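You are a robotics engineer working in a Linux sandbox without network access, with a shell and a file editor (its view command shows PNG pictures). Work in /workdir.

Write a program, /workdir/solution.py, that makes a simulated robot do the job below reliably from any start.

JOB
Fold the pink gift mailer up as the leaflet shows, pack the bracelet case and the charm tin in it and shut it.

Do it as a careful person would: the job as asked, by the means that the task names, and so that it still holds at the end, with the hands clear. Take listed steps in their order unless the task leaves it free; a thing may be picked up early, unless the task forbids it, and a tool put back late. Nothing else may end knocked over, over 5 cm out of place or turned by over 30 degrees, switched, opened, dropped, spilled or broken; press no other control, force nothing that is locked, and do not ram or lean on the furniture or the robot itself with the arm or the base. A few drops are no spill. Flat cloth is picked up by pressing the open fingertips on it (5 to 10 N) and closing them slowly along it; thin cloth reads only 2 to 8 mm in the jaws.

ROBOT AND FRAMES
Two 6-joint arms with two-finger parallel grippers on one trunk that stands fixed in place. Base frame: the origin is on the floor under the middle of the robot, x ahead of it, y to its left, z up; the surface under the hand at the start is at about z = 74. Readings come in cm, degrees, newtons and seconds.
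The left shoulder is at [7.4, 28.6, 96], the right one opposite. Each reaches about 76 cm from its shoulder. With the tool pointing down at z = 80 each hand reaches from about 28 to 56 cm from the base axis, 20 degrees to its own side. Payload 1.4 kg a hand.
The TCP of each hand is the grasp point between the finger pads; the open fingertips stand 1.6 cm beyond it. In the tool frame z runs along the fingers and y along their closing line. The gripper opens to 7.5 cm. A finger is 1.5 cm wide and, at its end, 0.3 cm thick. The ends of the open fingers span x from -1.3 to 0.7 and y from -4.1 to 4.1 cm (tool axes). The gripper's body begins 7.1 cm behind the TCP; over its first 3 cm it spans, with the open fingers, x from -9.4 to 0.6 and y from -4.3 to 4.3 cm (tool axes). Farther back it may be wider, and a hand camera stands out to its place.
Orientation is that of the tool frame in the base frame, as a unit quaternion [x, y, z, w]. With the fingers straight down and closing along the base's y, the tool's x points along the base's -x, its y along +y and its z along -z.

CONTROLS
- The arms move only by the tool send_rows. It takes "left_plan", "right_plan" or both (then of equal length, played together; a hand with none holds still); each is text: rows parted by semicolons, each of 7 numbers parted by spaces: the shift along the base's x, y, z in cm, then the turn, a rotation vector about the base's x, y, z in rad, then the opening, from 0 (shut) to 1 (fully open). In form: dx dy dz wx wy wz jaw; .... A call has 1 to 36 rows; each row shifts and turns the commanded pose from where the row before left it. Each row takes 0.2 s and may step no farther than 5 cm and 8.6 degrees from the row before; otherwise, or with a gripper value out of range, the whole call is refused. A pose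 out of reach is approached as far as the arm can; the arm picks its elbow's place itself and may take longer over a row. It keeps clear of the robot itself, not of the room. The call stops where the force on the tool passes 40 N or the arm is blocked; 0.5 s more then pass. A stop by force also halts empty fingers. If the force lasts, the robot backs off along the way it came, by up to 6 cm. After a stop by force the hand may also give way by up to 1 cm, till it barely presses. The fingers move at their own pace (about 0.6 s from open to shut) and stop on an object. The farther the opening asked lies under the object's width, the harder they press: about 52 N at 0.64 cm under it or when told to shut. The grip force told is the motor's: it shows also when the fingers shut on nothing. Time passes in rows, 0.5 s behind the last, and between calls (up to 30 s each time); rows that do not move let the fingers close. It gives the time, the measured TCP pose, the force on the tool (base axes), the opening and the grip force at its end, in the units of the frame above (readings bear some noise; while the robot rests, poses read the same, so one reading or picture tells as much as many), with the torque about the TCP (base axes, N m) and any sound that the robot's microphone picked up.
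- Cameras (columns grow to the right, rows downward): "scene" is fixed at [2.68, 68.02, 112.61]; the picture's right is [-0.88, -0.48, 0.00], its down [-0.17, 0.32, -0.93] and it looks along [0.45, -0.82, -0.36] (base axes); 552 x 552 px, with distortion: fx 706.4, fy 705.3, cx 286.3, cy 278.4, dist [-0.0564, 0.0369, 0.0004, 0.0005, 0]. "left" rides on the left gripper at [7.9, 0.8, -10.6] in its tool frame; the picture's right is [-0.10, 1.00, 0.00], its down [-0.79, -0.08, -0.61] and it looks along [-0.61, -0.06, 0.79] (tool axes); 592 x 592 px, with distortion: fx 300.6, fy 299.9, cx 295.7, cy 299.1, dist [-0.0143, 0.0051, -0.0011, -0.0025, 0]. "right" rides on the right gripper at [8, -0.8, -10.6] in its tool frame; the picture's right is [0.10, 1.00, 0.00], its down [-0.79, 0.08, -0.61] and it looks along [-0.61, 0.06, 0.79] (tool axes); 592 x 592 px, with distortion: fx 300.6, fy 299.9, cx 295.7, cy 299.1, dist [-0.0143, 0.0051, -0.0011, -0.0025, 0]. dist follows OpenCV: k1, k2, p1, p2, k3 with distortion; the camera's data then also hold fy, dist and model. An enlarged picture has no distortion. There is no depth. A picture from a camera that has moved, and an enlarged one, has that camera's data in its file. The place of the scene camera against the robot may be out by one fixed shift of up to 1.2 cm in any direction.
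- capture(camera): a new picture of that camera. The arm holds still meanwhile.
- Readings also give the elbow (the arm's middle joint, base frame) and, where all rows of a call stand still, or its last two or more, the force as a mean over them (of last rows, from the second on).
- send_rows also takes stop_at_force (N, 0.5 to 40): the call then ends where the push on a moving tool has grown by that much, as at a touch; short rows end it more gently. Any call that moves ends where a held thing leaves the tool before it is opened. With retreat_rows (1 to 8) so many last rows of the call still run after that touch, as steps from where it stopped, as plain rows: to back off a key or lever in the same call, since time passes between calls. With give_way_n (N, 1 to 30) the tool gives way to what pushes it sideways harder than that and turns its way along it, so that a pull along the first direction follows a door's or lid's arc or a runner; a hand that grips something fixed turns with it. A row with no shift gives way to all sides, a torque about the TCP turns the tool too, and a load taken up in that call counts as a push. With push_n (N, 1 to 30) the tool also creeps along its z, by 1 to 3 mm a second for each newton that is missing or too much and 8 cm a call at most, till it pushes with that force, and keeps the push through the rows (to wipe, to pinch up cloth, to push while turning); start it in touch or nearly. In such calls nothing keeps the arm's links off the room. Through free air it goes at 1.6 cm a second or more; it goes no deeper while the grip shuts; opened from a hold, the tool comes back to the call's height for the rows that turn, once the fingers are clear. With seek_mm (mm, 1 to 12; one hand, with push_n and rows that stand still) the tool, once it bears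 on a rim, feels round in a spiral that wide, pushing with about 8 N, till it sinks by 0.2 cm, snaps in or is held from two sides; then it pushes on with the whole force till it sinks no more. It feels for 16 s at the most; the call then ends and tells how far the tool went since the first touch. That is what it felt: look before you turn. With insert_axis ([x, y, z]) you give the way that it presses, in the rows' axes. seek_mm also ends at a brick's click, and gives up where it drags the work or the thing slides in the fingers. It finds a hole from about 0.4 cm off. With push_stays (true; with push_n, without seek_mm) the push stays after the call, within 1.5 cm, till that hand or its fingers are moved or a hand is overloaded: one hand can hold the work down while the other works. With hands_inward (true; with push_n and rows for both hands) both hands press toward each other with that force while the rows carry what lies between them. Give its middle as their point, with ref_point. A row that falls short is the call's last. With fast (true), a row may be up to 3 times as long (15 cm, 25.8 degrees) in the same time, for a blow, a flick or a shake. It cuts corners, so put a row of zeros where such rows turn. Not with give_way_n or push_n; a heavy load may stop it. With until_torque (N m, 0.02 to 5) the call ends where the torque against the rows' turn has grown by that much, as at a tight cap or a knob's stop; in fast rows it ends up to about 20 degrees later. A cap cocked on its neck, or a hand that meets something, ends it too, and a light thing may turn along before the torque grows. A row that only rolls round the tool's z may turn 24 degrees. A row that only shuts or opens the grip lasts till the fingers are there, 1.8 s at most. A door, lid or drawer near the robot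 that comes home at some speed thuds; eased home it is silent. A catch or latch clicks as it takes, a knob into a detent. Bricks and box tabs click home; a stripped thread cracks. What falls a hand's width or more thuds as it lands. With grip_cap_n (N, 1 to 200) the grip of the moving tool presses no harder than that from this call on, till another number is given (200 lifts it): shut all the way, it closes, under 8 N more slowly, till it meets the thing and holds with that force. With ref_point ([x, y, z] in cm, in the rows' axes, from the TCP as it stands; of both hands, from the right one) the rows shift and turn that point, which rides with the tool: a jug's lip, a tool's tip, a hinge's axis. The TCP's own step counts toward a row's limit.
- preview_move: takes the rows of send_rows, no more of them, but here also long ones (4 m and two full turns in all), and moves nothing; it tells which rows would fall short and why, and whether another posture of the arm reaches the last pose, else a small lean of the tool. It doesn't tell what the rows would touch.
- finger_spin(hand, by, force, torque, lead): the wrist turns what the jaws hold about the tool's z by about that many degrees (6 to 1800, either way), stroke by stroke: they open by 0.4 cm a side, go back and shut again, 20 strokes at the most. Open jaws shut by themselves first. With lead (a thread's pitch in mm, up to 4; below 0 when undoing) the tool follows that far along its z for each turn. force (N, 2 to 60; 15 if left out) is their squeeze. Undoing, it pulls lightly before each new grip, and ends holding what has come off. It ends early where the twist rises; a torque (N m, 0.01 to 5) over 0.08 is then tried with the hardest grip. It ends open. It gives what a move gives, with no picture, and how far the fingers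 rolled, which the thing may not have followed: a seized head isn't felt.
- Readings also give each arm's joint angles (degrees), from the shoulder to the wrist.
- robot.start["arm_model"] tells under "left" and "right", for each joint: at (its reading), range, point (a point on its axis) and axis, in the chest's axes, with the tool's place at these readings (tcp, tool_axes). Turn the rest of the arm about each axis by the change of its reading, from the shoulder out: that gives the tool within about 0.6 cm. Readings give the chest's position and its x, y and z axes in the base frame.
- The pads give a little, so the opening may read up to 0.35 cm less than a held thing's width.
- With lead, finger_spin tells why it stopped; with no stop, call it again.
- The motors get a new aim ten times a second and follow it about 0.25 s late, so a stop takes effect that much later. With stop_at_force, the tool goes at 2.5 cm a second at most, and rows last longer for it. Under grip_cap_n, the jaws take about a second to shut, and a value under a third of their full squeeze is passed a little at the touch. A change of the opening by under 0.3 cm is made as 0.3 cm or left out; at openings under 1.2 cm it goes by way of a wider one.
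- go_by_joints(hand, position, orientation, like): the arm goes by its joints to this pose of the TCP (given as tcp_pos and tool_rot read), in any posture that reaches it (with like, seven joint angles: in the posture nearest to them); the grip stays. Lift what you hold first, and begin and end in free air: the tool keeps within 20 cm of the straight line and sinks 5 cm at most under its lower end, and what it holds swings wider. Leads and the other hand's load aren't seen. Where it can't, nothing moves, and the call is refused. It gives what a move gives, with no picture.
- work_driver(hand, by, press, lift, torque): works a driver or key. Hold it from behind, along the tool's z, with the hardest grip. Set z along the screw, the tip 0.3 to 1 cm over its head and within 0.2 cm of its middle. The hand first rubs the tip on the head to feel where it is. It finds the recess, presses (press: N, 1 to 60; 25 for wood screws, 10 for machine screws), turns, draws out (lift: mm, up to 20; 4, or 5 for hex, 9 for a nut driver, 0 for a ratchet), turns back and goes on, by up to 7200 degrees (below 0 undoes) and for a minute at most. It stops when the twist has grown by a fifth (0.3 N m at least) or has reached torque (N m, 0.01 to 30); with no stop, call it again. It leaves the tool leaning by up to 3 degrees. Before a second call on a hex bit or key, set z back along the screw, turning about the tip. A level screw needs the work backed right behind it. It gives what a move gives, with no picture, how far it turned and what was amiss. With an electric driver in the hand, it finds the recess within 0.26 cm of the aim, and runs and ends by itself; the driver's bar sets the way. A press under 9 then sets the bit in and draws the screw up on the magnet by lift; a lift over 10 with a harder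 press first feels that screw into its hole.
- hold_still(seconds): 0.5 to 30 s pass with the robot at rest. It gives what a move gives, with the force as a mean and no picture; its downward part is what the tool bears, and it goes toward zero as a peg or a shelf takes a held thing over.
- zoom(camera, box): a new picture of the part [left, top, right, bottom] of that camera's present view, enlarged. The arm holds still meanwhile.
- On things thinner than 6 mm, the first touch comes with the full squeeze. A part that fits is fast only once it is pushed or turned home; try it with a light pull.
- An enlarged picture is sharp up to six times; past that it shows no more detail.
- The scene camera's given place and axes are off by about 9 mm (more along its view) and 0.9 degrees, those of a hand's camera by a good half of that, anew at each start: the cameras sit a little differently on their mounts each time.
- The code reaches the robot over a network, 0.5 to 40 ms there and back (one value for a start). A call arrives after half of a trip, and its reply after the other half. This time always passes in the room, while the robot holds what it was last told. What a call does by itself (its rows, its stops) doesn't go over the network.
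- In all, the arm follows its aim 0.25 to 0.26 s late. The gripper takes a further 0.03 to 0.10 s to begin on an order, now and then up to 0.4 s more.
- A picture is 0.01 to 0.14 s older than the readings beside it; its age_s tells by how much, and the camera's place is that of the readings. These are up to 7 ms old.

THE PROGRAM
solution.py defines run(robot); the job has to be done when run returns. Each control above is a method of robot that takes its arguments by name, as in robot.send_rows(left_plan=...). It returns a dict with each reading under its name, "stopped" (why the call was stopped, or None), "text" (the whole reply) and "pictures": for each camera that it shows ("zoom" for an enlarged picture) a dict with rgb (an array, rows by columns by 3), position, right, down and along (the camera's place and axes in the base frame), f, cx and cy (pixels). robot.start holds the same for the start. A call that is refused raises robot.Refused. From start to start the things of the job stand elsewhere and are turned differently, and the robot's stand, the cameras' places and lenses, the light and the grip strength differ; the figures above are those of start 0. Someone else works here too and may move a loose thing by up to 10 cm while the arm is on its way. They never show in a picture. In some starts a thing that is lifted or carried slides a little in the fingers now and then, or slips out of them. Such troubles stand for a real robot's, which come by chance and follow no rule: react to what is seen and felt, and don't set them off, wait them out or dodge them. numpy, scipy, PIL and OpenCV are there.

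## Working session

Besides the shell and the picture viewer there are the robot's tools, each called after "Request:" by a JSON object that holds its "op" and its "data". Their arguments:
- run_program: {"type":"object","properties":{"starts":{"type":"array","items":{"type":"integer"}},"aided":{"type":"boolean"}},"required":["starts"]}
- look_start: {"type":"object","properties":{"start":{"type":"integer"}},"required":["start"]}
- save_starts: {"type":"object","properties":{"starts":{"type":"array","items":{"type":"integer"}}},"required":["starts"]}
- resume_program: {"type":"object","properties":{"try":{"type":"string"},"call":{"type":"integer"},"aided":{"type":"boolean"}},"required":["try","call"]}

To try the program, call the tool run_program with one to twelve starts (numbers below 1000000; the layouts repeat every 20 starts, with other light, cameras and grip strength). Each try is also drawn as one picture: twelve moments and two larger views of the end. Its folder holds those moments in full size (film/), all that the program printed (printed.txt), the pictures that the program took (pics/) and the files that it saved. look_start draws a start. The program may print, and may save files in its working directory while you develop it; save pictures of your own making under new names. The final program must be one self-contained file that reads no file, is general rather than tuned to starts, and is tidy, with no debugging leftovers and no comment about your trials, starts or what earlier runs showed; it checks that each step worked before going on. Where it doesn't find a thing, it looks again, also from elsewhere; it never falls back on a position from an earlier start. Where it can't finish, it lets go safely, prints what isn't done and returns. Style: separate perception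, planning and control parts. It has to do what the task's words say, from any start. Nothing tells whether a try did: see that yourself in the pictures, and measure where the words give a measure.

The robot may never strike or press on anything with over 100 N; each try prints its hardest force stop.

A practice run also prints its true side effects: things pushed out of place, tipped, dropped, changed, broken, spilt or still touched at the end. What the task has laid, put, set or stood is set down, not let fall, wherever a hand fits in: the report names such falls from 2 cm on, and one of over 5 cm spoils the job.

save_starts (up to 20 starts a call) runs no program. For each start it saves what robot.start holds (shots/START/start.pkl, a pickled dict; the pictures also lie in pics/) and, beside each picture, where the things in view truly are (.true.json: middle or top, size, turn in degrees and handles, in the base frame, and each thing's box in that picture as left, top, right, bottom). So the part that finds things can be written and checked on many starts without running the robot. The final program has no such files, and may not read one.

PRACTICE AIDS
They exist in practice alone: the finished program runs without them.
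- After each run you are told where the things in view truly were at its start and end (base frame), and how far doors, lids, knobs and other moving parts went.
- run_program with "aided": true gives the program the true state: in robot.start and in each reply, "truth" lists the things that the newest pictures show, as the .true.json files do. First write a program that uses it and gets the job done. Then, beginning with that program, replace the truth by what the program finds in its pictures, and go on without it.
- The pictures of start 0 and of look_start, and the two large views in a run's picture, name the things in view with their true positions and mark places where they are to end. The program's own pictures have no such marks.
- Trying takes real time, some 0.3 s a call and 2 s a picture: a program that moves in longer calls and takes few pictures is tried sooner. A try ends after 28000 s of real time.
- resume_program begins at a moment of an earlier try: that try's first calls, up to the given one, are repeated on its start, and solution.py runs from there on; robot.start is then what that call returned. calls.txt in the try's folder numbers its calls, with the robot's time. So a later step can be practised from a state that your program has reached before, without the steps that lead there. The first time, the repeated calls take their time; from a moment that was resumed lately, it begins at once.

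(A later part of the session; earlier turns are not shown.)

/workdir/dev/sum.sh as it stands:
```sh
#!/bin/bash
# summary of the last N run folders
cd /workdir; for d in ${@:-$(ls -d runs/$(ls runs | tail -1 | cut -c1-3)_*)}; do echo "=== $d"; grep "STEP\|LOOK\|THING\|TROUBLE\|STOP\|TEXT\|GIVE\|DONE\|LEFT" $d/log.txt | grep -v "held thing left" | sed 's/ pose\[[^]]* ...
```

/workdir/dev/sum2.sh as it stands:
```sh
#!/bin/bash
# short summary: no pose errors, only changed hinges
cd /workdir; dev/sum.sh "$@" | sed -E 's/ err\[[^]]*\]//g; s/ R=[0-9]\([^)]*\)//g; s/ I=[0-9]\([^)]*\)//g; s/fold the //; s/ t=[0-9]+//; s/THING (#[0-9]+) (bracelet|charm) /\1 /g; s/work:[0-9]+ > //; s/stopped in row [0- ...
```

Request:
{"op": "run_program", "data": {"starts": [215,216,217,218,219,220,223,224], "aided": true}}

```text
start 215: the program ran to its end; ended at 1610 s after 916 calls; force stops 0; side effects: none; picture: runs/098_start215/film.png
truly, at the start (base frame, cm): pink gift mailer middle [42.7, 2.5, 74.1], turned 169.0 degrees; bracelet case middle [48.2, -43.5, 74.9], turned -16.0 degrees; pink gift mailer inside top [42.7, 2.4, 74.3], turned 169.0 degrees; charm tin middle [41.7, 36.6, 74.8], turned -91.0 degrees; pink gift mailer right side middle [31.4, 4.8, 74.1], turned to -0.0 degrees (shut 90.0, open 0.0); pink gift mailer right front ear middle [33.4, 14.8, 74.1], turned to -0.0 degrees (shut 90.0, open 0.0); pink gift mailer right back ear middle [29.4, -5.3, 74.1], turned to 0.0 degrees (shut 90.0, open 0.0); pink gift mailer front wall middle [44.8, 12.9, 74.1], turned to -0.0 degrees (shut 90.0, open 0.0); pink gift mailer lid flap middle [36.9, -27.0, 74.1], turned to 0.0 degrees (shut 90.0, open 0.0); pink gift mailer wall top middle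 [45.4, 16.0, 74.1], turned to -0.0 degrees (shut 90.0, open 0.0); pink gift mailer back wall middle [40.7, -7.8, 74.1], turned to -0.0 degrees (shut 90.0, open 0.0); pink gift mailer inner wall middle [46.0, 19.1, 74.1], turned to -0.0 degrees (shut 90.0, open 0.0); pink gift mailer right lid wing middle [28.5, -15.9, 74.1], turned to 0.0 degrees (shut 90.0, open 0.0); pink gift mailer lid middle [38.7, -17.6, 74.1], turned to 0.0 degrees (shut 90.0, open 0.0); pink gift mailer left side middle [54.0, 0.3, 74.1], turned to -0.0 degrees (shut 90.0, open 0.0); pink gift mailer left front ear middle [56.0, 10.4, 74.1], turned to -0.0 degrees (shut 90.0, open 0.0)
truly, at the end (base frame, cm): pink gift mailer middle [38.5, 5.6, 74.1], turned -180.0 degrees; pink gift mailer inside top [38.5, 5.4, 74.3], turned -180.0 degrees; charm tin middle [34.8, 5.3, 75.1], turned -100.0 degrees; pink gift mailer wall top middle [38.4, 12.9, 79.9], turned to 89.7 degrees (shut 90.0, open 0.0); pink gift mailer front wall middle [38.4, 13.2, 77.0], turned to 89.5 degrees (shut 90.0, open 0.0); pink gift mailer lid flap middle [38.4, 12.1, 77.8], turned to 88.4 degrees (shut 90.0, open 0.0); pink gift mailer inner wall middle [38.4, 12.6, 77.0], turned to 89.9 degrees (shut 90.0, open 0.0); pink gift mailer left front ear middle [44.2, 12.9, 77.0], turned to 89.6 degrees (shut 90.0, open 0.0); pink gift mailer right lid wing middle [30.4, 5.2, 77.9], turned to 94.5 degrees (shut 90.0, open 0.0); pink gift mailer right side middle [29.8, 5.5, 77.0], turned to 89.2 degrees (shut 90.0, open 0.0); pink gift mailer lid middle [38.5, 4.8, 80.0], turned to 90.9 degrees (shut 90.0, open 0.0); pink gift mailer right back ear middle [32.7, -1.8, 77.0], turned to 89.5 degrees (shut 90.0, open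 0.0); pink gift mailer back wall middle [38.5, -2.2, 77.0], turned to 87.7 degrees (shut 90.0, open 0.0); pink gift mailer left lid wing middle [46.5, 5.2, 77.9], turned to 94.1 degrees (shut 90.0, open 0.0); pink gift mailer left side middle [47.2, 5.6, 77.0], turned to 89.2 degrees (shut 90.0, open 0.0); pink gift mailer left back ear middle [44.2, -1.8, 77.0], turned to 89.5 degrees (shut 90.0, open 0.0)
truly, parts that move: pink gift mailer right side turns from 90 (shut) to 0 (open) degrees: -0 at the start, -0.1 to 136.4 on the way, 89.2 at the end; pink gift mailer right front ear turns from 90 (shut) to 0 (open) degrees: -0 at the start, -3.5 to 159.2 on the way, 89.6 at the end; pink gift mailer right back ear turns from 90 (shut) to 0 (open) degrees: 0 at the start, -3.5 to 166.7 on the way, 89.5 at the end; pink gift mailer front wall turns from 90 (shut) to 0 (open) degrees: -0 at the start, -0.2 to 90.5 on the way, 89.5 at the end; pink gift mailer lid flap turns from 90 (shut) to 0 (open) degrees: 0 at the start, 0 to 121.7 on the way, 88.4 at the end; pink gift mailer wall top turns from 90 (shut) to 0 (open) degrees: -0 at the start, -0 to 90.5 on the way, 89.7 at the end; pink gift mailer back wall turns from 90 (shut) to 0 (open) degrees: -0 at the start, -1.7 to 90.5 on the way, 87.7 at the end; pink gift mailer inner wall turns from 90 (shut) to 0 (open) degrees: -0 at the start, -0.3 to 123.7 on the way, 89.9 at the end

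start 216: the program ran to its end; ended at 1566 s after 889 calls; force stops 0; side effects: none; picture: runs/098_start216/film.png
truly, at the start (base frame, cm): pink gift mailer middle [39.7, 8.4, 74.1], turned -173.0 degrees; bracelet case middle [46.2, -36.7, 74.9], turned -113.0 degrees; pink gift mailer inside top [39.7, 8.3, 74.3], turned -173.0 degrees; charm tin middle [35.6, 41.0, 74.8], turned -71.0 degrees; pink gift mailer wall top middle [38.1, 22.1, 74.1], turned to -0.0 degrees (shut 90.0, open 0.0); pink gift mailer inner wall middle [37.7, 25.2, 74.1], turned to -0.0 degrees (shut 90.0, open 0.0); pink gift mailer front wall middle [38.5, 18.9, 74.1], turned to -0.0 degrees (shut 90.0, open 0.0); pink gift mailer right front ear middle [27.1, 17.3, 74.1], turned to -0.0 degrees (shut 90.0, open 0.0); pink gift mailer left front ear middle [49.9, 19.9, 74.1], turned to -0.0 degrees (shut 90.0, open 0.0); pink gift mailer right side middle [28.2, 7.1, 74.1], turned to -0.0 degrees (shut 90.0, open 0.0); pink gift mailer left side middle [51.1, 9.7, 74.1], turned to -0.0 degrees (shut 90.0, open 0.0); pink gift mailer back wall middle [40.9, -2.0, 74.1], turned to -0.0 degrees (shut 90.0, open 0.0); pink gift mailer lid flap middle [43.1, -21.4, 74.1], turned to 0.0 degrees (shut 90.0, open 0.0); pink gift mailer right back ear middle [29.4, -3.1, 74.1], turned to 0.0 degrees (shut 90.0, open 0.0); folding leaflet middle [65.1, 34.0, 87.3], turned 90.0 degrees; pink gift mailer left back ear middle [52.3, -0.5, 74.1], turned to 0.0 degrees (shut 90.0, open 0.0)
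truly, at the end (base frame, cm): pink gift mailer middle [39.9, 5.6, 74.1], turned 178.0 degrees; pink gift mailer wall top middle [40.1, 12.9, 79.8], turned to 91.2 degrees (shut 90.0, open 0.0); pink gift mailer front wall middle [40.1, 13.3, 77.0], turned to 89.5 degrees (shut 90.0, open 0.0); pink gift mailer inner wall middle [40.1, 12.6, 77.0], turned to 88.4 degrees (shut 90.0, open 0.0); pink gift mailer lid flap middle [40.1, 12.1, 77.3], turned to 86.6 degrees (shut 90.0, open 0.0); pink gift mailer right side middle [31.2, 5.9, 77.0], turned to 89.4 degrees (shut 90.0, open 0.0); pink gift mailer right lid wing middle [31.8, 5.4, 77.6], turned to 93.8 degrees (shut 90.0, open 0.0); pink gift mailer lid middle [39.9, 4.9, 79.8], turned to 92.8 degrees (shut 90.0, open 0.0); folding leaflet middle [65.1, 34.0, 87.3], turned 90.0 degrees; pink gift mailer right back ear middle [33.9, -1.6, 77.0], turned to 89.5 degrees (shut 90.0, open 0.0); pink gift mailer back wall middle [39.7, -2.2, 77.0], turned to 87.8 degrees (shut 90.0, open 0.0); pink gift mailer left lid wing middle [47.9, 4.9, 77.6], turned to 94.2 degrees (shut 90.0, open 0.0); pink gift mailer left side middle [48.6, 5.3, 77.0], turned to 89.4 degrees (shut 90.0, open 0.0); pink gift mailer left back ear middle [45.4, -1.9, 77.0], turned to 89.5 degrees (shut 90.0, open 0.0)
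truly, parts that move: pink gift mailer wall top turns from 90 (shut) to 0 (open) degrees: -0 at the start, -0 to 92 on the way, 91.2 at the end; pink gift mailer inner wall turns from 90 (shut) to 0 (open) degrees: -0 at the start, -0.8 to 120.8 on the way, 88.4 at the end; pink gift mailer front wall turns from 90 (shut) to 0 (open) degrees: -0 at the start, -0.2 to 90.5 on the way, 89.5 at the end; pink gift mailer right front ear turns from 90 (shut) to 0 (open) degrees: -0 at the start, -0.5 to 165.8 on the way, 89.6 at the end; pink gift mailer left front ear turns from 90 (shut) to 0 (open) degrees: -0 at the start, -10 to 154.5 on the way, 89.6 at the end; pink gift mailer right side turns from 90 (shut) to 0 (open) degrees: -0 at the start, -0 to 134.5 on the way, 89.4 at the end; pink gift mailer left side turns from 90 (shut) to 0 (open) degrees: -0 at the start, -0 to 139.6 on the way, 89.4 at the end; pink gift mailer back wall turns from 90 (shut) to 0 (open) degrees: -0 at the start, -1.3 to 90.5 on the way, 87.8 at the end

start 217: the program ran to its end; ended at 1797 s after 1063 calls; force stops 0; side effects: none; picture: runs/098_start217/film.png
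truly, at the start (base frame, cm): pink gift mailer middle [33.8, 0.1, 74.1], turned 151.0 degrees; bracelet case middle [38.8, -32.7, 74.9], turned -11.0 degrees; pink gift mailer inside top [33.7, 0.0, 74.3], turned 151.0 degrees; charm tin middle [46.5, 37.7, 74.8], turned -3.0 degrees; pink gift mailer back wall middle [28.6, -9.1, 74.1], turned to -0.0 degrees (shut 90.0, open 0.0); pink gift mailer left back ear middle [38.8, -14.5, 74.1], turned to 0.0 degrees (shut 90.0, open 0.0); pink gift mailer lid middle [23.7, -17.8, 74.1], turned to -0.0 degrees (shut 90.0, open 0.0); pink gift mailer left side middle [43.8, -5.5, 74.1], turned to -0.0 degrees (shut 90.0, open 0.0); pink gift mailer left lid wing middle [32.6, -23.1, 74.1], turned to 0.0 degrees (shut 90.0, open 0.0); pink gift mailer right back ear middle [18.8, -3.2, 74.1], turned to 0.0 degrees (shut 90.0, open 0.0); pink gift mailer right lid wing middle [14.5, -13.0, 74.1], turned to 0.0 degrees (shut 90.0, open 0.0); pink gift mailer right side middle [23.8, 5.8, 74.1], turned to -0.0 degrees (shut 90.0, open 0.0); pink gift mailer lid flap middle [19.1, -26.1, 74.1], turned to 0.0 degrees (shut 90.0, open 0.0); pink gift mailer front wall middle [39.0, 9.3, 74.1], turned to -0.0 degrees (shut 90.0, open 0.0); pink gift mailer left front ear middle [48.9, 3.4, 74.1], turned to -0.0 degrees (shut 90.0, open 0.0); pink gift mailer wall top middle [40.5, 12.1, 74.1], turned to -0.0 degrees (shut 90.0, open 0.0)
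truly, at the end (base frame, cm): pink gift mailer middle [39.3, 7.1, 74.1], turned 180.0 degrees; pink gift mailer wall top middle [39.4, 14.5, 79.9], turned to 89.5 degrees (shut 90.0, open 0.0); pink gift mailer front wall middle [39.4, 14.8, 77.0], turned to 89.5 degrees (shut 90.0, open 0.0); pink gift mailer lid flap middle [39.4, 13.7, 77.9], turned to 88.3 degrees (shut 90.0, open 0.0); pink gift mailer inner wall middle [39.4, 14.2, 77.0], turned to 90.7 degrees (shut 90.0, open 0.0); pink gift mailer left front ear middle [45.1, 14.5, 77.0], turned to 89.6 degrees (shut 90.0, open 0.0); pink gift mailer right lid wing middle [31.3, 6.8, 77.9], turned to 94.3 degrees (shut 90.0, open 0.0); pink gift mailer right side middle [30.7, 7.2, 77.0], turned to 89.2 degrees (shut 90.0, open 0.0); pink gift mailer lid middle [39.3, 6.4, 80.1], turned to 90.4 degrees (shut 90.0, open 0.0); folding leaflet middle [65.1, 29.0, 87.3], turned 90.0 degrees; pink gift mailer left lid wing middle [47.3, 6.8, 77.9], turned to 95.7 degrees (shut 90.0, open 0.0); pink gift mailer left side middle [48.0, 7.1, 77.0], turned to 89.2 degrees (shut 90.0, open 0.0); pink gift mailer right back ear middle [33.6, -0.2, 77.0], turned to 89.4 degrees (shut 90.0, open 0.0); pink gift mailer back wall middle [39.3, -0.6, 77.0], turned to 87.7 degrees (shut 90.0, open 0.0); mailer leaflet middle [67.4, -19.8, 87.3], turned -85.0 degrees
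truly, parts that move: pink gift mailer back wall turns from 90 (shut) to 0 (open) degrees: -0 at the start, -1.5 to 90.6 on the way, 87.7 at the end; pink gift mailer left back ear turns from 90 (shut) to 0 (open) degrees: 0 at the start, -10.3 to 170.3 on the way, 89.5 at the end; pink gift mailer lid turns from 90 (shut) to 0 (open) degrees: -0 at the start, -0.8 to 90.4 on the way, 90.4 at the end; pink gift mailer left side turns from 90 (shut) to 0 (open) degrees: -0 at the start, -0 to 139.8 on the way, 89.2 at the end; pink gift mailer left lid wing turns from 90 (shut) to 0 (open) degrees: 0 at the start, -0.2 to 161.5 on the way, 95.7 at the end; pink gift mailer right back ear turns from 90 (shut) to 0 (open) degrees: 0 at the start, -3.4 to 166.4 on the way, 89.4 at the end; pink gift mailer right lid wing turns from 90 (shut) to 0 (open) degrees: 0 at the start, 0 to 159.3 on the way, 94.3 at the end; pink gift mailer right side turns from 90 (shut) to 0 (open) degrees: -0 at the start, -0 to 136.3 on the way, 89.2 at the end

start 218: the program ran to its end; ended at 1442 s after 797 calls; force stops 0; side effects: none; picture: runs/098_start218/film.png
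truly, at the start (base frame, cm): pink gift mailer middle [40.1, 6.6, 74.1], turned -159.0 degrees; bracelet case middle [49.4, -37.7, 74.9], turned -57.0 degrees; pink gift mailer inside top [40.2, 6.4, 74.3], turned -159.0 degrees; charm tin middle [45.1, 40.9, 74.8], turned 63.0 degrees; pink gift mailer wall top middle [35.3, 19.4, 74.1], turned to -0.0 degrees (shut 90.0, open 0.0); pink gift mailer inner wall middle [34.2, 22.4, 74.1], turned to -0.0 degrees (shut 90.0, open 0.0); pink gift mailer front wall middle [36.4, 16.4, 74.1], turned to -0.0 degrees (shut 90.0, open 0.0); pink gift mailer right front ear middle [25.8, 12.2, 74.1], turned to -0.0 degrees (shut 90.0, open 0.0); pink gift mailer left front ear middle [47.3, 20.2, 74.1], turned to -0.0 degrees (shut 90.0, open 0.0); pink gift mailer right side middle [29.3, 2.5, 74.1], turned to -0.0 degrees (shut 90.0, open 0.0); pink gift mailer left side middle [50.9, 10.6, 74.1], turned to -0.0 degrees (shut 90.0, open 0.0); pink gift mailer back wall middle [43.8, -3.3, 74.1], turned to -0.0 degrees (shut 90.0, open 0.0); pink gift mailer right back ear middle [33.0, -7.1, 74.1], turned to 0.0 degrees (shut 90.0, open 0.0); pink gift mailer left back ear middle [54.5, 1.0, 74.1], turned to 0.0 degrees (shut 90.0, open 0.0); pink gift mailer right lid wing middle [37.7, -16.6, 74.1], turned to 0.0 degrees (shut 90.0, open 0.0); pink gift mailer lid flap middle [50.7, -21.6, 74.1], turned to 0.0 degrees (shut 90.0, open 0.0)
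truly, at the end (base frame, cm): pink gift mailer middle [41.6, 6.4, 74.1], turned 180.0 degrees; pink gift mailer inside top [41.6, 6.2, 74.3], turned 180.0 degrees; pink gift mailer wall top middle [41.6, 13.7, 79.8], turned to 91.1 degrees (shut 90.0, open 0.0); pink gift mailer front wall middle [41.6, 14.0, 77.0], turned to 89.5 degrees (shut 90.0, open 0.0); pink gift mailer lid flap middle [41.6, 12.9, 77.7], turned to 87.6 degrees (shut 90.0, open 0.0); pink gift mailer inner wall middle [41.6, 13.4, 77.0], turned to 89.2 degrees (shut 90.0, open 0.0); pink gift mailer right side middle [32.9, 6.4, 77.0], turned to 89.3 degrees (shut 90.0, open 0.0); pink gift mailer right lid wing middle [33.5, 6.1, 77.8], turned to 93.6 degrees (shut 90.0, open 0.0); pink gift mailer lid middle [41.6, 5.6, 80.0], turned to 91.2 degrees (shut 90.0, open 0.0); pink gift mailer left lid wing middle [49.6, 6.0, 77.8], turned to 94.8 degrees (shut 90.0, open 0.0); pink gift mailer right back ear middle [35.8, -0.9, 77.0], turned to 89.5 degrees (shut 90.0, open 0.0); pink gift mailer left side middle [50.3, 6.3, 77.0], turned to 89.3 degrees (shut 90.0, open 0.0); pink gift mailer back wall middle [41.5, -1.4, 77.0], turned to 87.7 degrees (shut 90.0, open 0.0); folding leaflet middle [70.1, 39.0, 87.3], turned 90.0 degrees
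truly, parts that move: pink gift mailer wall top turns from 90 (shut) to 0 (open) degrees: -0 at the start, -0 to 91.2 on the way, 91.1 at the end; pink gift mailer inner wall turns from 90 (shut) to 0 (open) degrees: -0 at the start, -0.3 to 121.7 on the way, 89.2 at the end; pink gift mailer front wall turns from 90 (shut) to 0 (open) degrees: -0 at the start, -0.2 to 90.5 on the way, 89.5 at the end; pink gift mailer right front ear turns from 90 (shut) to 0 (open) degrees: -0 at the start, -9.4 to 165.3 on the way, 89.6 at the end; pink gift mailer left front ear turns from 90 (shut) to 0 (open) degrees: -0 at the start, -5.5 to 146.7 on the way, 89.6 at the end; pink gift mailer right side turns from 90 (shut) to 0 (open) degrees: -0 at the start, -0 to 139.3 on the way, 89.3 at the end; pink gift mailer left side turns from 90 (shut) to 0 (open) degrees: -0 at the start, -0 to 137.3 on the way, 89.3 at the end; pink gift mailer back wall turns from 90 (shut) to 0 (open) degrees: -0 at the start, -1.4 to 90.5 on the way, 87.7 at the end

start 219: the program ran to its end; ended at 1516 s after 830 calls; force stops 0; side effects: none; picture: runs/098_start219/film.png
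truly, at the start (base frame, cm): pink gift mailer middle [47.6, 19.2, 74.1], turned -166.0 degrees; bracelet case middle [48.6, -23.4, 74.9], turned -150.0 degrees; pink gift mailer inside top [47.6, 19.1, 74.3], turned -166.0 degrees; charm tin middle [52.7, 47.3, 74.8], turned 142.0 degrees; pink gift mailer inner wall middle [43.5, 35.6, 74.1], turned to -0.0 degrees (shut 90.0, open 0.0); pink gift mailer right front ear middle [33.9, 26.4, 74.1], turned to -0.0 degrees (shut 90.0, open 0.0); pink gift mailer wall top middle [44.3, 32.5, 74.1], turned to -0.0 degrees (shut 90.0, open 0.0); pink gift mailer front wall middle [45.0, 29.4, 74.1], turned to -0.0 degrees (shut 90.0, open 0.0); pink gift mailer right lid wing middle [42.5, -3.5, 74.1], turned to 0.0 degrees (shut 90.0, open 0.0); pink gift mailer lid flap middle [54.8, -10.0, 74.1], turned to 0.0 degrees (shut 90.0, open 0.0)
truly, at the end (base frame, cm): pink gift mailer middle [40.4, 5.6, 74.1], turned -179.0 degrees; pink gift mailer inside top [40.4, 5.4, 74.3], turned -179.0 degrees; pink gift mailer wall top middle [40.3, 12.9, 79.8], turned to 92.4 degrees (shut 90.0, open 0.0); pink gift mailer front wall middle [40.3, 13.3, 77.0], turned to 89.6 degrees (shut 90.0, open 0.0); pink gift mailer inner wall middle [40.3, 12.6, 77.0], turned to 87.9 degrees (shut 90.0, open 0.0); pink gift mailer lid flap middle [40.3, 12.1, 77.3], turned to 86.1 degrees (shut 90.0, open 0.0); pink gift mailer right side middle [31.7, 5.5, 77.0], turned to 89.5 degrees (shut 90.0, open 0.0); pink gift mailer right lid wing middle [32.4, 5.1, 77.6], turned to 94.7 degrees (shut 90.0, open 0.0); pink gift mailer lid middle [40.4, 4.9, 79.8], turned to 92.7 degrees (shut 90.0, open 0.0); pink gift mailer right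 back ear middle [34.7, -1.8, 77.0], turned to 90.7 degrees (shut 90.0, open 0.0); pink gift mailer back wall middle [40.5, -2.2, 77.0], turned to 87.9 degrees (shut 90.0, open 0.0); pink gift mailer left lid wing middle [48.4, 5.3, 77.6], turned to 94.5 degrees (shut 90.0, open 0.0); pink gift mailer left side middle [49.1, 5.7, 77.0], turned to 89.5 degrees (shut 90.0, open 0.0); pink gift mailer left back ear middle [46.2, -1.6, 77.0], turned to 90.8 degrees (shut 90.0, open 0.0)
truly, parts that move: pink gift mailer inner wall turns from 90 (shut) to 0 (open) degrees: -0 at the start, -0.4 to 125.9 on the way, 87.9 at the end; pink gift mailer right front ear turns from 90 (shut) to 0 (open) degrees: -0 at the start, -7 to 165.3 on the way, 89.6 at the end; pink gift mailer wall top turns from 90 (shut) to 0 (open) degrees: -0 at the start, -0 to 92.6 on the way, 92.4 at the end; pink gift mailer front wall turns from 90 (shut) to 0 (open) degrees: -0 at the start, -0.2 to 91.2 on the way, 89.6 at the end; pink gift mailer right lid wing turns from 90 (shut) to 0 (open) degrees: 0 at the start, 0 to 159.1 on the way, 94.7 at the end; pink gift mailer lid flap turns from 90 (shut) to 0 (open) degrees: 0 at the start, 0 to 117.4 on the way, 86.1 at the end; pink gift mailer right side turns from 90 (shut) to 0 (open) degrees: -0 at the start, -0 to 138.2 on the way, 89.5 at the end; pink gift mailer left front ear turns from 90 (shut) to 0 (open) degrees: -0 at the start, -5.2 to 144.1 on the way, 89.6 at the end

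start 220: the program ran to its end; ended at 1599 s after 935 calls; force stops 0; side effects: none; picture: runs/098_start220/film.png
truly, at the start (base frame, cm): pink gift mailer middle [41.2, -7.4, 74.1], turned 155.0 degrees; bracelet case middle [54.6, -49.3, 74.9], turned -121.0 degrees; pink gift mailer inside top [41.1, -7.6, 74.3], turned 155.0 degrees; charm tin middle [40.7, 23.4, 74.8], turned -142.0 degrees; pink gift mailer right front ear middle [35.1, 6.7, 74.1], turned to -0.0 degrees (shut 90.0, open 0.0); pink gift mailer right side middle [30.8, -2.5, 74.1], turned to -0.0 degrees (shut 90.0, open 0.0); pink gift mailer right back ear middle [26.4, -11.9, 74.1], turned to 0.0 degrees (shut 90.0, open 0.0); pink gift mailer front wall middle [45.6, 2.1, 74.1], turned to -0.0 degrees (shut 90.0, open 0.0); pink gift mailer wall top middle [47.0, 5.0, 74.1], turned to -0.0 degrees (shut 90.0, open 0.0); pink gift mailer inner wall middle [48.3, 7.9, 74.1], turned to -0.0 degrees (shut 90.0, open 0.0); pink gift mailer lid flap middle [28.5, -34.7, 74.1], turned to 0.0 degrees (shut 90.0, open 0.0); pink gift mailer back wall middle [36.7, -17.0, 74.1], turned to -0.0 degrees (shut 90.0, open 0.0); pink gift mailer right lid wing middle [23.0, -21.9, 74.1], turned to 0.0 degrees (shut 90.0, open 0.0); pink gift mailer lid middle [32.5, -26.0, 74.1], turned to 0.0 degrees (shut 90.0, open 0.0); pink gift mailer left front ear middle [55.9, -3.0, 74.1], turned to -0.0 degrees (shut 90.0, open 0.0); pink gift mailer left side middle [51.6, -12.3, 74.1], turned to -0.0 degrees (shut 90.0, open 0.0)
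truly, at the end (base frame, cm): pink gift mailer middle [39.5, 6.1, 74.1], turned -180.0 degrees; pink gift mailer inside top [39.5, 5.9, 74.3], turned -180.0 degrees; pink gift mailer right front ear middle [33.8, 13.4, 77.0], turned to 89.6 degrees (shut 90.0, open 0.0); pink gift mailer wall top middle [39.5, 13.4, 79.9], turned to 90.3 degrees (shut 90.0, open 0.0); pink gift mailer front wall middle [39.5, 13.7, 77.0], turned to 89.5 degrees (shut 90.0, open 0.0); pink gift mailer inner wall middle [39.5, 13.0, 77.0], turned to 88.9 degrees (shut 90.0, open 0.0); pink gift mailer lid flap middle [39.5, 12.6, 77.5], turned to 87.7 degrees (shut 90.0, open 0.0); pink gift mailer left front ear middle [45.2, 13.4, 77.0], turned to 89.6 degrees (shut 90.0, open 0.0); pink gift mailer right side middle [30.8, 6.0, 77.0], turned to 89.4 degrees (shut 90.0, open 0.0); pink gift mailer right lid wing middle [31.5, 5.7, 77.7], turned to 94.1 degrees (shut 90.0, open 0.0); pink gift mailer lid middle [39.5, 5.4, 79.9], turned to 92.1 degrees (shut 90.0, open 0.0); folding leaflet middle [65.4, 30.1, 87.3], turned 89.0 degrees; pink gift mailer left lid wing middle [47.5, 5.7, 77.7], turned to 96.1 degrees (shut 90.0, open 0.0); pink gift mailer right back ear middle [33.8, -1.3, 77.0], turned to 89.5 degrees (shut 90.0, open 0.0); pink gift mailer left side middle [48.2, 6.1, 77.0], turned to 89.3 degrees (shut 90.0, open 0.0); pink gift mailer back wall middle [39.5, -1.7, 77.0], turned to 87.8 degrees (shut 90.0, open 0.0)
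truly, parts that move: pink gift mailer right front ear turns from 90 (shut) to 0 (open) degrees: -0 at the start, -19.6 to 166.4 on the way, 89.6 at the end; pink gift mailer right side turns from 90 (shut) to 0 (open) degrees: -0 at the start, -0 to 143.3 on the way, 89.4 at the end; pink gift mailer right back ear turns from 90 (shut) to 0 (open) degrees: 0 at the start, -19.5 to 167 on the way, 89.5 at the end; pink gift mailer front wall turns from 90 (shut) to 0 (open) degrees: -0 at the start, -0.3 to 90.5 on the way, 89.5 at the end; pink gift mailer wall top turns from 90 (shut) to 0 (open) degrees: -0 at the start, -0 to 92.6 on the way, 90.3 at the end; pink gift mailer inner wall turns from 90 (shut) to 0 (open) degrees: -0 at the start, -1 to 121.2 on the way, 88.9 at the end; pink gift mailer lid flap turns from 90 (shut) to 0 (open) degrees: 0 at the start, 0 to 125.3 on the way, 87.7 at the end; pink gift mailer back wall turns from 90 (shut) to 0 (open) degrees: -0 at the start, -1.4 to 90.5 on the way, 87.8 at the end

start 223: the program ran to its end; ended at 1831 s after 1078 calls; force stops 0; side effects: none; picture: runs/098_start223/film.png
truly, at the start (base frame, cm): pink gift mailer middle [31.2, 3.2, 74.1], turned -170.0 degrees; bracelet case middle [27.3, -44.3, 74.9], turned -169.0 degrees; pink gift mailer inside top [31.2, 3.0, 74.3], turned -170.0 degrees; charm tin middle [39.5, 42.3, 74.8], turned -172.0 degrees; pink gift mailer wall top middle [28.8, 16.7, 74.1], turned to -0.0 degrees (shut 90.0, open 0.0); pink gift mailer front wall middle [29.3, 13.5, 74.1], turned to -0.0 degrees (shut 90.0, open 0.0); pink gift mailer right back ear middle [21.7, -9.0, 74.1], turned to 0.0 degrees (shut 90.0, open 0.0);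 pink gift mailer inner wall middle [28.2, 19.8, 74.1], turned to -0.0 degrees (shut 90.0, open 0.0); pink gift mailer back wall middle [33.0, -7.2, 74.1], turned to -0.0 degrees (shut 90.0, open 0.0); pink gift mailer right side middle [19.8, 1.1, 74.1], turned to -0.0 degrees (shut 90.0, open 0.0); pink gift mailer right lid wing middle [24.6, -19.2, 74.1], turned to 0.0 degrees (shut 90.0, open 0.0); pink gift mailer left front ear middle [40.7, 15.3, 74.1], turned to -0.0 degrees (shut 90.0, open 0.0); pink gift mailer right front ear middle [18.0, 11.2, 74.1], turned to -0.0 degrees (shut 90.0, open 0.0); pink gift mailer lid middle [34.8, -17.0, 74.1], turned to 0.0 degrees (shut 90.0, open 0.0); pink gift mailer left side middle [42.5, 5.2, 74.1], turned to -0.0 degrees (shut 90.0, open 0.0); pink gift mailer left back ear middle [44.3, -4.9, 74.1], turned to 0.0 degrees (shut 90.0, open 0.0)
truly, at the end (base frame, cm): pink gift mailer middle [38.9, 5.2, 74.1], turned -179.0 degrees; pink gift mailer inside top [38.9, 5.1, 74.3], turned -179.0 degrees; pink gift mailer wall top middle [38.8, 12.6, 79.8], turned to 94.9 degrees (shut 90.0, open 0.0); pink gift mailer front wall middle [38.8, 12.9, 77.0], turned to 89.6 degrees (shut 90.0, open 0.0); pink gift mailer inner wall middle [38.8, 12.2, 77.0], turned to 85.4 degrees (shut 90.0, open 0.0); pink gift mailer lid flap middle [38.8, 11.8, 77.7], turned to 87.4 degrees (shut 90.0, open 0.0); folding leaflet middle [60.1, 34.0, 87.3], turned 90.0 degrees; pink gift mailer right side middle [30.2, 5.1, 77.0], turned to 89.8 degrees (shut 90.0, open 0.0); pink gift mailer right lid wing middle [30.9, 4.8, 77.8], turned to 95.3 degrees (shut 90.0, open 0.0); pink gift mailer lid middle [38.9, 4.5, 80.0], turned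 to 91.2 degrees (shut 90.0, open 0.0); pink gift mailer right back ear middle [33.2, -2.2, 77.0], turned to 89.5 degrees (shut 90.0, open 0.0); pink gift mailer left lid wing middle [47.0, 4.9, 77.8], turned to 92.8 degrees (shut 90.0, open 0.0); pink gift mailer back wall middle [39.0, -2.6, 77.0], turned to 87.7 degrees (shut 90.0, open 0.0); pink gift mailer left side middle [47.6, 5.3, 77.0], turned to 89.8 degrees (shut 90.0, open 0.0); pink gift mailer left back ear middle [44.7, -2.1, 77.0], turned to 89.5 degrees (shut 90.0, open 0.0); mailer leaflet middle [63.1, -12.4, 87.3], turned -106.0 degrees
truly, parts that move: pink gift mailer wall top turns from 90 (shut) to 0 (open) degrees: -0 at the start, -0 to 98.1 on the way, 94.9 at the end; pink gift mailer front wall turns from 90 (shut) to 0 (open) degrees: -0 at the start, -0.2 to 90.5 on the way, 89.6 at the end; pink gift mailer right back ear turns from 90 (shut) to 0 (open) degrees: 0 at the start, -4.8 to 167.9 on the way, 89.5 at the end; pink gift mailer inner wall turns from 90 (shut) to 0 (open) degrees: -0 at the start, -0 to 108.5 on the way, 85.4 at the end; pink gift mailer back wall turns from 90 (shut) to 0 (open) degrees: -0 at the start, -1.7 to 90.5 on the way, 87.7 at the end; pink gift mailer right side turns from 90 (shut) to 0 (open) degrees: -0 at the start, -0 to 137.1 on the way, 89.8 at the end; pink gift mailer right lid wing turns from 90 (shut) to 0 (open) degrees: 0 at the start, 0 to 160.7 on the way, 95.3 at the end; pink gift mailer left front ear turns from 90 (shut) to 0 (open) degrees: -0 at the start, -12.4 to 146.7 on the way, 89.6 at the end

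start 224: the program ran to its end; ended at 1569 s after 902 calls; force stops 1, the hardest at 40 N; side effects: none; picture: runs/098_start224/film.png
truly, at the start (base frame, cm): pink gift mailer middle [45.8, 0.4, 74.1], turned 177.0 degrees; bracelet case middle [65.1, -44.0, 74.9], turned 55.0 degrees; pink gift mailer inside top [45.8, 0.2, 74.3], turned 177.0 degrees; charm tin middle [39.6, 29.4, 74.8], turned -91.0 degrees; pink gift mailer right front ear middle [34.8, 11.2, 74.2], turned to 0.0 degrees (shut 90.0, open 0.0); pink gift mailer right side middle [34.3, 1.0, 74.1], turned to 0.0 degrees (shut 90.0, open 0.0); pink gift mailer right back ear middle [33.8, -9.3, 74.1], turned to 0.0 degrees (shut 90.0, open 0.0); pink gift mailer front wall middle [46.3, 10.9, 74.1], turned to -0.0 degrees (shut 90.0, open 0.0); pink gift mailer wall top middle [46.5, 14.1, 74.2], turned to -0.0 degrees (shut 90.0, open 0.0); pink gift mailer inner wall middle [46.6, 17.2, 74.2], turned to -0.0 degrees (shut 90.0, open 0.0); pink gift mailer lid flap middle [44.3, -29.6, 74.1], turned to -0.0 degrees (shut 90.0, open 0.0); pink gift mailer back wall middle [45.3, -10.1, 74.1], turned to -0.0 degrees (shut 90.0, open 0.0); pink gift mailer right lid wing middle [34.4, -19.9, 74.1], turned to 0.0 degrees (shut 90.0, open 0.0); pink gift mailer left front ear middle [57.8, 10.1, 74.2], turned to 0.0 degrees (shut 90.0, open 0.0); pink gift mailer left side middle [57.3, -0.2, 74.1], turned to 0.0 degrees (shut 90.0, open 0.0); pink gift mailer lid middle [44.8, -20.1, 74.1], turned to 0.0 degrees (shut 90.0, open 0.0)
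truly, at the end (base frame, cm): pink gift mailer middle [40.4, 6.1, 74.1], turned 180.0 degrees; pink gift mailer inside top [40.4, 5.9, 74.3], turned 180.0 degrees; pink gift mailer wall top middle [40.4, 13.5, 79.8], turned to 90.9 degrees (shut 90.0, open 0.0); pink gift mailer front wall middle [40.4, 13.8, 77.0], turned to 89.5 degrees (shut 90.0, open 0.0); pink gift mailer inner wall middle [40.4, 13.1, 77.0], turned to 89.3 degrees (shut 90.0, open 0.0); pink gift mailer lid flap middle [40.4, 12.7, 77.5], turned to 86.8 degrees (shut 90.0, open 0.0); pink gift mailer left front ear middle [46.2, 13.5, 77.0], turned to 89.6 degrees (shut 90.0, open 0.0); pink gift mailer right side middle [31.7, 6.1, 77.0], turned to 89.3 degrees (shut 90.0, open 0.0); pink gift mailer right lid wing middle [32.4, 5.7, 77.7], turned to 93.7 degrees (shut 90.0, open 0.0); pink gift mailer lid middle [40.4, 5.4, 79.9], turned to 92.0 degrees (shut 90.0, open 0.0); pink gift mailer left lid wing middle [48.5, 5.7, 77.7], turned to 94.1 degrees (shut 90.0, open 0.0); pink gift mailer right back ear middle [34.7, -1.2, 77.0], turned to 89.5 degrees (shut 90.0, open 0.0); pink gift mailer left side middle [49.1, 6.1, 77.0], turned to 89.3 degrees (shut 90.0, open 0.0); pink gift mailer back wall middle [40.4, -1.7, 77.0], turned to 87.8 degrees (shut 90.0, open 0.0); folding leaflet middle [70.1, 34.0, 87.3], turned 90.0 degrees; pink gift mailer left back ear middle [46.2, -1.2, 77.0], turned to 89.5 degrees (shut 90.0, open 0.0)
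truly, parts that move: pink gift mailer right front ear turns from 90 (shut) to 0 (open) degrees: 0 at the start, -1.3 to 160.8 on the way, 89.6 at the end; pink gift mailer right side turns from 90 (shut) to 0 (open) degrees: 0 at the start, 0 to 135 on the way, 89.3 at the end; pink gift mailer right back ear turns from 90 (shut) to 0 (open) degrees: 0 at the start, -1.3 to 168.3 on the way, 89.5 at the end; pink gift mailer front wall turns from 90 (shut) to 0 (open) degrees: -0 at the start, -0.2 to 90.6 on the way, 89.5 at the end; pink gift mailer wall top turns from 90 (shut) to 0 (open) degrees: -0 at the start, -0 to 91.1 on the way, 90.9 at the end; pink gift mailer inner wall turns from 90 (shut) to 0 (open) degrees: -0 at the start, -0.9 to 122.3 on the way, 89.3 at the end; pink gift mailer lid flap turns from 90 (shut) to 0 (open) degrees: -0 at the start, -0 to 121.1 on the way, 86.8 at the end; pink gift mailer back wall turns from 90 (shut) to 0 (open) degrees: -0 at the start, -1.3 to 90.4 on the way, 87.8 at the end
Backing off: a move was cut short: stopped in row 7 (left hand): the force on the tool passed its limit at 40 N (the readings are from after the stop); the commanded pose is now the measured one.
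```

```bash
cd /workdir; W=260 dev/sum2.sh runs/098_* | sed -E 's/ [RI]=[0-9]+\([^)]*\)//g' | grep -E "==|TROUBLE|STOP|GIVE|FAILED|NOT SEEN|SHOWS False"; for d in runs/098_*; do echo $d $(grep -c STEP $d/log.txt) $(grep -E "tuck_flap:(610|612)" $d/log.txt | grep -oE "box [0-9. ]+| (B|L|Fl)=[0-9]+|^  #" | tr -d '\n' | sed 's/  #/ |/g') $(grep SHOWS $d/log.txt | tail -1); done
```

```text
=== runs/098_start215
#0 find the blank [40. 0. 0.] |#23 case NOT SEEN |#23 tin [42.2 36.1] -89
#714 pack the bracelet case [38.4 7.8 0.6] |#751 fBE=92 nBE=94(+2.9) |#770 case NOT SEEN |#788 case [48.7 -43.9] 0 |#790 case [48.7 -44. ] -0 |#793 case [48.8 -44. ] -0 | |#816 case [41.1 5.7] 1
=== runs/098_start216
=== runs/098_start217
=== runs/098_start218
#0 find the blank [40. 0. 0.] |#23 case NOT SEEN |#23 tin [46.1 40.7] -63
#633 pack the bracelet case [41.7 7.4 -1.2] |#652 case NOT SEEN |#670 case [50.1 -37.5] -1 |#672 case [50.2 -37.2] -1 |#675 case [50. -37.2] -1 | |#699 case [44.7 7.2] -1
=== runs/098_start219
=== runs/098_start220
=== runs/098_start223
=== runs/098_start224
#203 near side [37.4 5.5 0.4] | | STOP 251 (left hand):  40 N [3.0, -3.9, 8.6] [-1.3, 0.3, -1.2] |TROUBLE #251 stopped in row 7 (left hand): the force on the tool passed its limit at 40 N (the readin guarded:162 > checked:173 > fold_side:91 > lift_edge:312 > s
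runs/098_start215 19 | B=86 L=68 Fl=114 | L=74 Fl=122 | B=88 Fl=119 |box 38.4 5.9 74.1 B=87 L=83 Fl=94 | LOOK #915 SHOWS True B=88 L=91 Fl=88 fW=94 nW=94
runs/098_start216 19 | B=88 L=68 Fl=118 | L=75 Fl=119 | B=90 Fl=118 | B=88 L=84 Fl=94 | L=85 LOOK #888 SHOWS True B=88 L=93 Fl=87 fW=94 nW=94
runs/098_start217 19 | B=88 L=66 Fl=113 | B=86 L=75 | B=89 Fl=112 |box 39.3 7.0 74.1 B=88 L=82 Fl=95 | LOOK #1062 SHOWS True B=88 L=90 Fl=88 fW=96 nW=94
runs/098_start218 17 | B=87 L=69 Fl=112 | L=75 Fl=114 | B=88 L=77 Fl=111 |box 41.6 6.3 74.1 L=82 Fl=95 | LOOK #796 SHOWS True B=88 L=91 Fl=88 fW=95 nW=94
runs/098_start219 19 | L=66 Fl=114 | L=73 Fl=117 | B=90 L=75 Fl=113 | B=89 L=82 Fl=96 | LOOK #829 SHOWS True B=88 L=93 Fl=86 fW=94 nW=95
runs/098_start220 17 | L=64 Fl=122 | L=70 Fl=125 | L=74 Fl=120 | B=88 L=82 Fl=99 | B=87 L=84 Fl=93 LOOK #934 SHOWS True B=88 L=92 Fl=88 fW=96 nW=94
runs/098_start223 20 | B=88 L=68 Fl=108 | B=86 L=77 Fl=106 |box 39.0 5.2 74.1 L=81 Fl=94 | B=88 Fl=95 | LOOK #1077 SHOWS True B=88 L=91 Fl=87 fW=93 nW=95
runs/098_start224 19 | L=66 Fl=111 | L=71 Fl=121 |box 40.4 6.1 74.1 B=90 L=73 Fl=117 | B=88 L=82 Fl=94 | L=83 LOOK #901 SHOWS True B=88 L=92 Fl=87 fW=94 nW=94
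```

```bash
cd /workdir; cat dev/thingbench.py; sed -n 296,336p src/c_perception.py; sed -n 1,99p src/f_packing.py
```

```text
import sys; sys.path.insert(0,'/workdir/dev')
from harness import *
import json
def items(pats):
    for pat in pats:
      for f in sorted(glob.glob(pat)):
        d=pickle.load(open(f,'rb'))
        if 'survey' in f: yield f,[(p,p.pose) for p in d[1]],d[2]
        elif 'thing_' in f: yield f,d['views'],d['T']
        elif 'look_' in f:
            e=Estimate(d['arms']); e.mean=d['post']; yield f,e.views(d['pictures']),d['T']
        else:
            T={t['name']:t for g in glob.glob(os.path.dirname(f)+'/pics/*.true.json') for t in json.load(open(g))['things']}
            v=[]
            for h in HANDS:
                p=Picture(d['pictures'][h],h,None,frame(Rotation.from_quat(d[h+'_tool_rot']).as_matrix(),d[h+'_tcp_pos']),7.5); v.append((p,p.pose))
            yield f,v,T
th=TIN if '-t' in sys.argv else CASE; FP=[]
for f,views,T in items([a for a in sys.argv[1:] if a[0]!='-']):
    if th.name not in T: continue
    t=T[th.name]; s=''
    for p,cam in views:
        px=p.project(cam,vec(*t['centre'])); vis=p.inside(px,15) and not p.gripper_mask()[int(px[1]),int(px[0])]
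        S=[x for x in th.sightings(p,cam) if np.linalg.norm(x[1])<90]; ok=[x for x in S if np.linalg.norm(x[1]-t['centre'][:2])<5]; FP+=[(round(float(x[0]),2),f[5:]) for x in S if np.linalg.norm(x[1]-t['centre'][:2])>=5]
        if ok: x=max(ok,key=lambda x:x[0]); s+=' | d%.0f %.2f %s %.0f'%(np.linalg.norm(cam[:3,3]-t['centre']),x[0],(x[1]-t['centre'][:2]).round(1),wrap(x[2]-t['yaw'],180))+' '.join(' L%.1f'%v for v in x[3:])
        elif vis: s+=' | d%.0f MISS'%np.linalg.norm(cam[:3,3]-t['centre'])
    if s and '-q' not in sys.argv: print(f[5:],s)
print('false',sorted(set(FP))[::-1][:6])
    def overlap(self, points, radii=0.0):
        """How far balls about some points reach into the room that a stand may take up, whichever way it faces."""
        x, y, z = (points - TABLE * EZ).T[..., None]
        ahead = self.stands[::4] + np.interp(z, *self.STAND_SLANT) - x
        over, aside = z - self.STAND_HEIGHT, np.maximum(np.abs(y - self.y[::4]) - 2 * self.CELL, 0)
        outside = np.sqrt(np.maximum(ahead, 0) ** 2 + np.maximum(over, 0) ** 2 + aside ** 2)
        return (radii - np.where(outside > 0, outside, np.maximum(ahead, over)).min(1)).max()


class Thing:
    """A flat thing to be packed, and the hand that takes it."""

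    def __init__(self, name, hand, outline, height):
        self.name, self.hand, self.outline, self.height = name, hand, np.array(outline), height
        self.radius, self.width = np.linalg.norm(self.outline, axis=1).max(), np.ptp(self.outline[:, 1])

    def corners(self, place, yaw):
        return self.outline @ turn(EZ, yaw)[:2, :2].T + place

    def find(self, picture, camera):
        """The best sighting in a picture: how well it fits (0 to 1), its place and its yaw."""
        near = [found for found in self.sightings(picture, camera) if np.linalg.norm(found[1]) < 90]
        return max(near, key=lambda found: found[0], default=(0.0, None, 0.0))


def clusters(mask, gap, least):
    """The pixels of a mask, in groups that lie more than a gap apart."""
    labels = cv2.connectedComponents(cv2.dilate(mask.astype(np.uint8), np.ones((gap, gap))))[1][mask]
    pixels = np.argwhere(mask)[:, ::-1]
    return [pixels[labels == label] for label in np.flatnonzero(np.bincount(labels) >= least)]


class Case(Thing):
    """A dark red box that is known by the line of gold writing on its lid."""

    WRITING = 5.7
    RIM = np.array([(x, s * 2.7, 0, 0, s, 0) for x in np.arange(-3.5, 3.6, 0.5) for s in (1, -1)]
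                   + [(s * 4.2, y, 0, s, 0, 0) for y in np.arange(-2, 2.1, 0.5) for s in (1, -1)])

    def sightings(self, picture, camera):
        r, g, b = channels(picture.rgb, 0.8)


CARRY_HEIGHT = 8.8
GENTLE_GRIP = 24        # newtons; the full squeeze would crush a thing


class Packer(Folder):
    """Sliding things and the mailer about on the table, and packing."""

    def in_mailer(self, points, mailer=None):
        """Places on the table in the mailer's axes."""
        x, y, yaw = self.pose if mailer is None else mailer
        return (np.asarray(points) - (x, y)) @ turn(EZ, yaw)[:2, :2]

    def shoulder_bearing(self, hand, place):
        dx, dy = self.control.arms[hand].points[0][:2] - place
        return np.degrees(np.arctan2(dy, dx))

    def obstacles(self, besides=None):
        """Points on all that a hand has to keep clear of while it handles one thing."""
        card = surface_points(self.estimate.frames(), 0.5)
        others = [np.c_[thing.corners(*seen), np.full(len(thing.outline), TABLE + thing.height)]
                  for thing, seen in self.sightings.items() if thing is not besides]
        return np.vstack([card[card[:, 2] > TABLE + 0.8], *others])

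    def first_possible(self, hand, choices, obstacles, least=0.0):
        """The first of (choice, stations) whose stations are all within reach and clear, else the one that lacks least."""
        best = None
        for choice, stations in choices:
            if not any(touches(station, obstacles) for station in stations):
                lack = max(self.control.crowding(hand, station) for station in stations)
                if lack == 0:
                    return choice
                if lack < least:
                    best, least = choice, lack
        return best

    def base_height(self, place):
        """The height of what a thing lies on."""
        card = surface_points(self.estimate.frames(), 0.5)
        return CARD * (np.linalg.norm(card - (*place, TABLE), axis=1).min() < 1.0)

    def find_thing(self, thing):
        """Looks at a thing from close by; where it has gone, looks about for it."""
        hand = thing.hand
        self.park(OTHER[hand])
        self.rise(hand)
        for _ in range(3):
            if thing in self.sightings:
                place = self.sightings[thing][0]
                bearing = self.shoulder_bearing(hand, place)
                for swerve in (0, -OWN[hand] * 50):
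                    views = [on_table((*place, 1), bearing + 180 + swerve, lean, bearing, JAW, ref=SIGHT) for lean in range(0, 60, 8)]
                    view = self.first_possible(hand, [(view, [view]) for view in views], self.obstacles(thing))
                    pictures = [self.picture_from(hand, view)] if view else []
                    self.room.see_table(self.estimate.views(pictures))
                    if view and self.note_things(pictures, [thing]):
                        if np.linalg.norm(self.sightings[thing][0] - place) < 4:
                            return self.sightings[thing]
                        break
                else:
                    del self.sightings[thing]
            else:
                self.note_things(self.pictures_of_table(), [thing])
        raise Trouble(f"the {thing.name} is not to be seen")

    def slide_thing(self, thing, goal):
        """Draws a thing over the table with a fingertip on its top."""
        hand, (place, _) = thing.hand, self.sightings[thing]
        bearing, top = self.shoulder_bearing(hand, place), thing.height + self.base_height(place)
        ahead = 0.3 * thing.width / 2 * unit(goal - place)

        def press(spot, height, grip, push=(0, 0, 0)):
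            return on_table((*spot + ahead, top + height), *grip, 0, push)

        grips = [(bearing + 180, lean, bearing) for lean in (0, 10, 20, 30)]
        grips += [(bearing + OWN[hand] * 90, lean, bearing) for lean in (0, 20, 38, 46, 54)]
        grips += [(-OWN[hand] * heading, lean, 0) for lean in (0, 12, 24, 36) for heading in (90, 45)]
        grip = self.first_possible(hand, [(grip, [press(spot, height, grip) for spot in (place, goal) for height in (-1, 5)])
                                          for grip in grips], self.obstacles(thing), 2.0)
        if grip is None:
            raise Trouble(f"the {thing.name} is out of reach")
        self.come_over(hand, press(place, 5, grip), max(self.travel_height(), TABLE + 7))
        self.control.move(hand, press(place, 1.5, grip), grip_cap_n=200)
        self.control.settle(hand, press(place, 1.5, grip), tries=1, within=0.4)
        lift = self.control.bear_down(hand, press(place, 0, grip, (0, 0, -12)), 0.9)
        shares = np.linspace(0, 1, 2 + int(np.linalg.norm(goal - place) / 2))[1:]
        drag = (*4 * unit(goal - place), -12)
        self.control.press_along(hand, [press(place + share * (goal - place), 0, grip, drag) for share in shares], lift, chunk=2)
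        self.control.move(hand, press(goal, 0.8, grip), press(goal, 5, grip), step=1)
        self.sightings[thing] = (goal, self.sightings[thing][1])

    def in_the_way(self, thing, place, goal):
        """Whether a thing would meet the mailer on its way to a pose, or the hands that work at its ends there."""
        card = surface_points(panel_frames(np.eye(4), self.estimate.angles), 1.0)[:, :2]
        swept = min(np.linalg.norm(card - self.in_mailer(place, self.pose + share * (goal - self.pose)), axis=1).min()
                    - (2.5 if share > 0.5 else 5 * share) for share in np.linspace(0.1, 1, 10))
        u, v = self.in_mailer(place, goal)
        return swept < thing.radius or (abs(u) < 5 + thing.radius and -37 - thing.radius < v < 24 + thing.radius)
```

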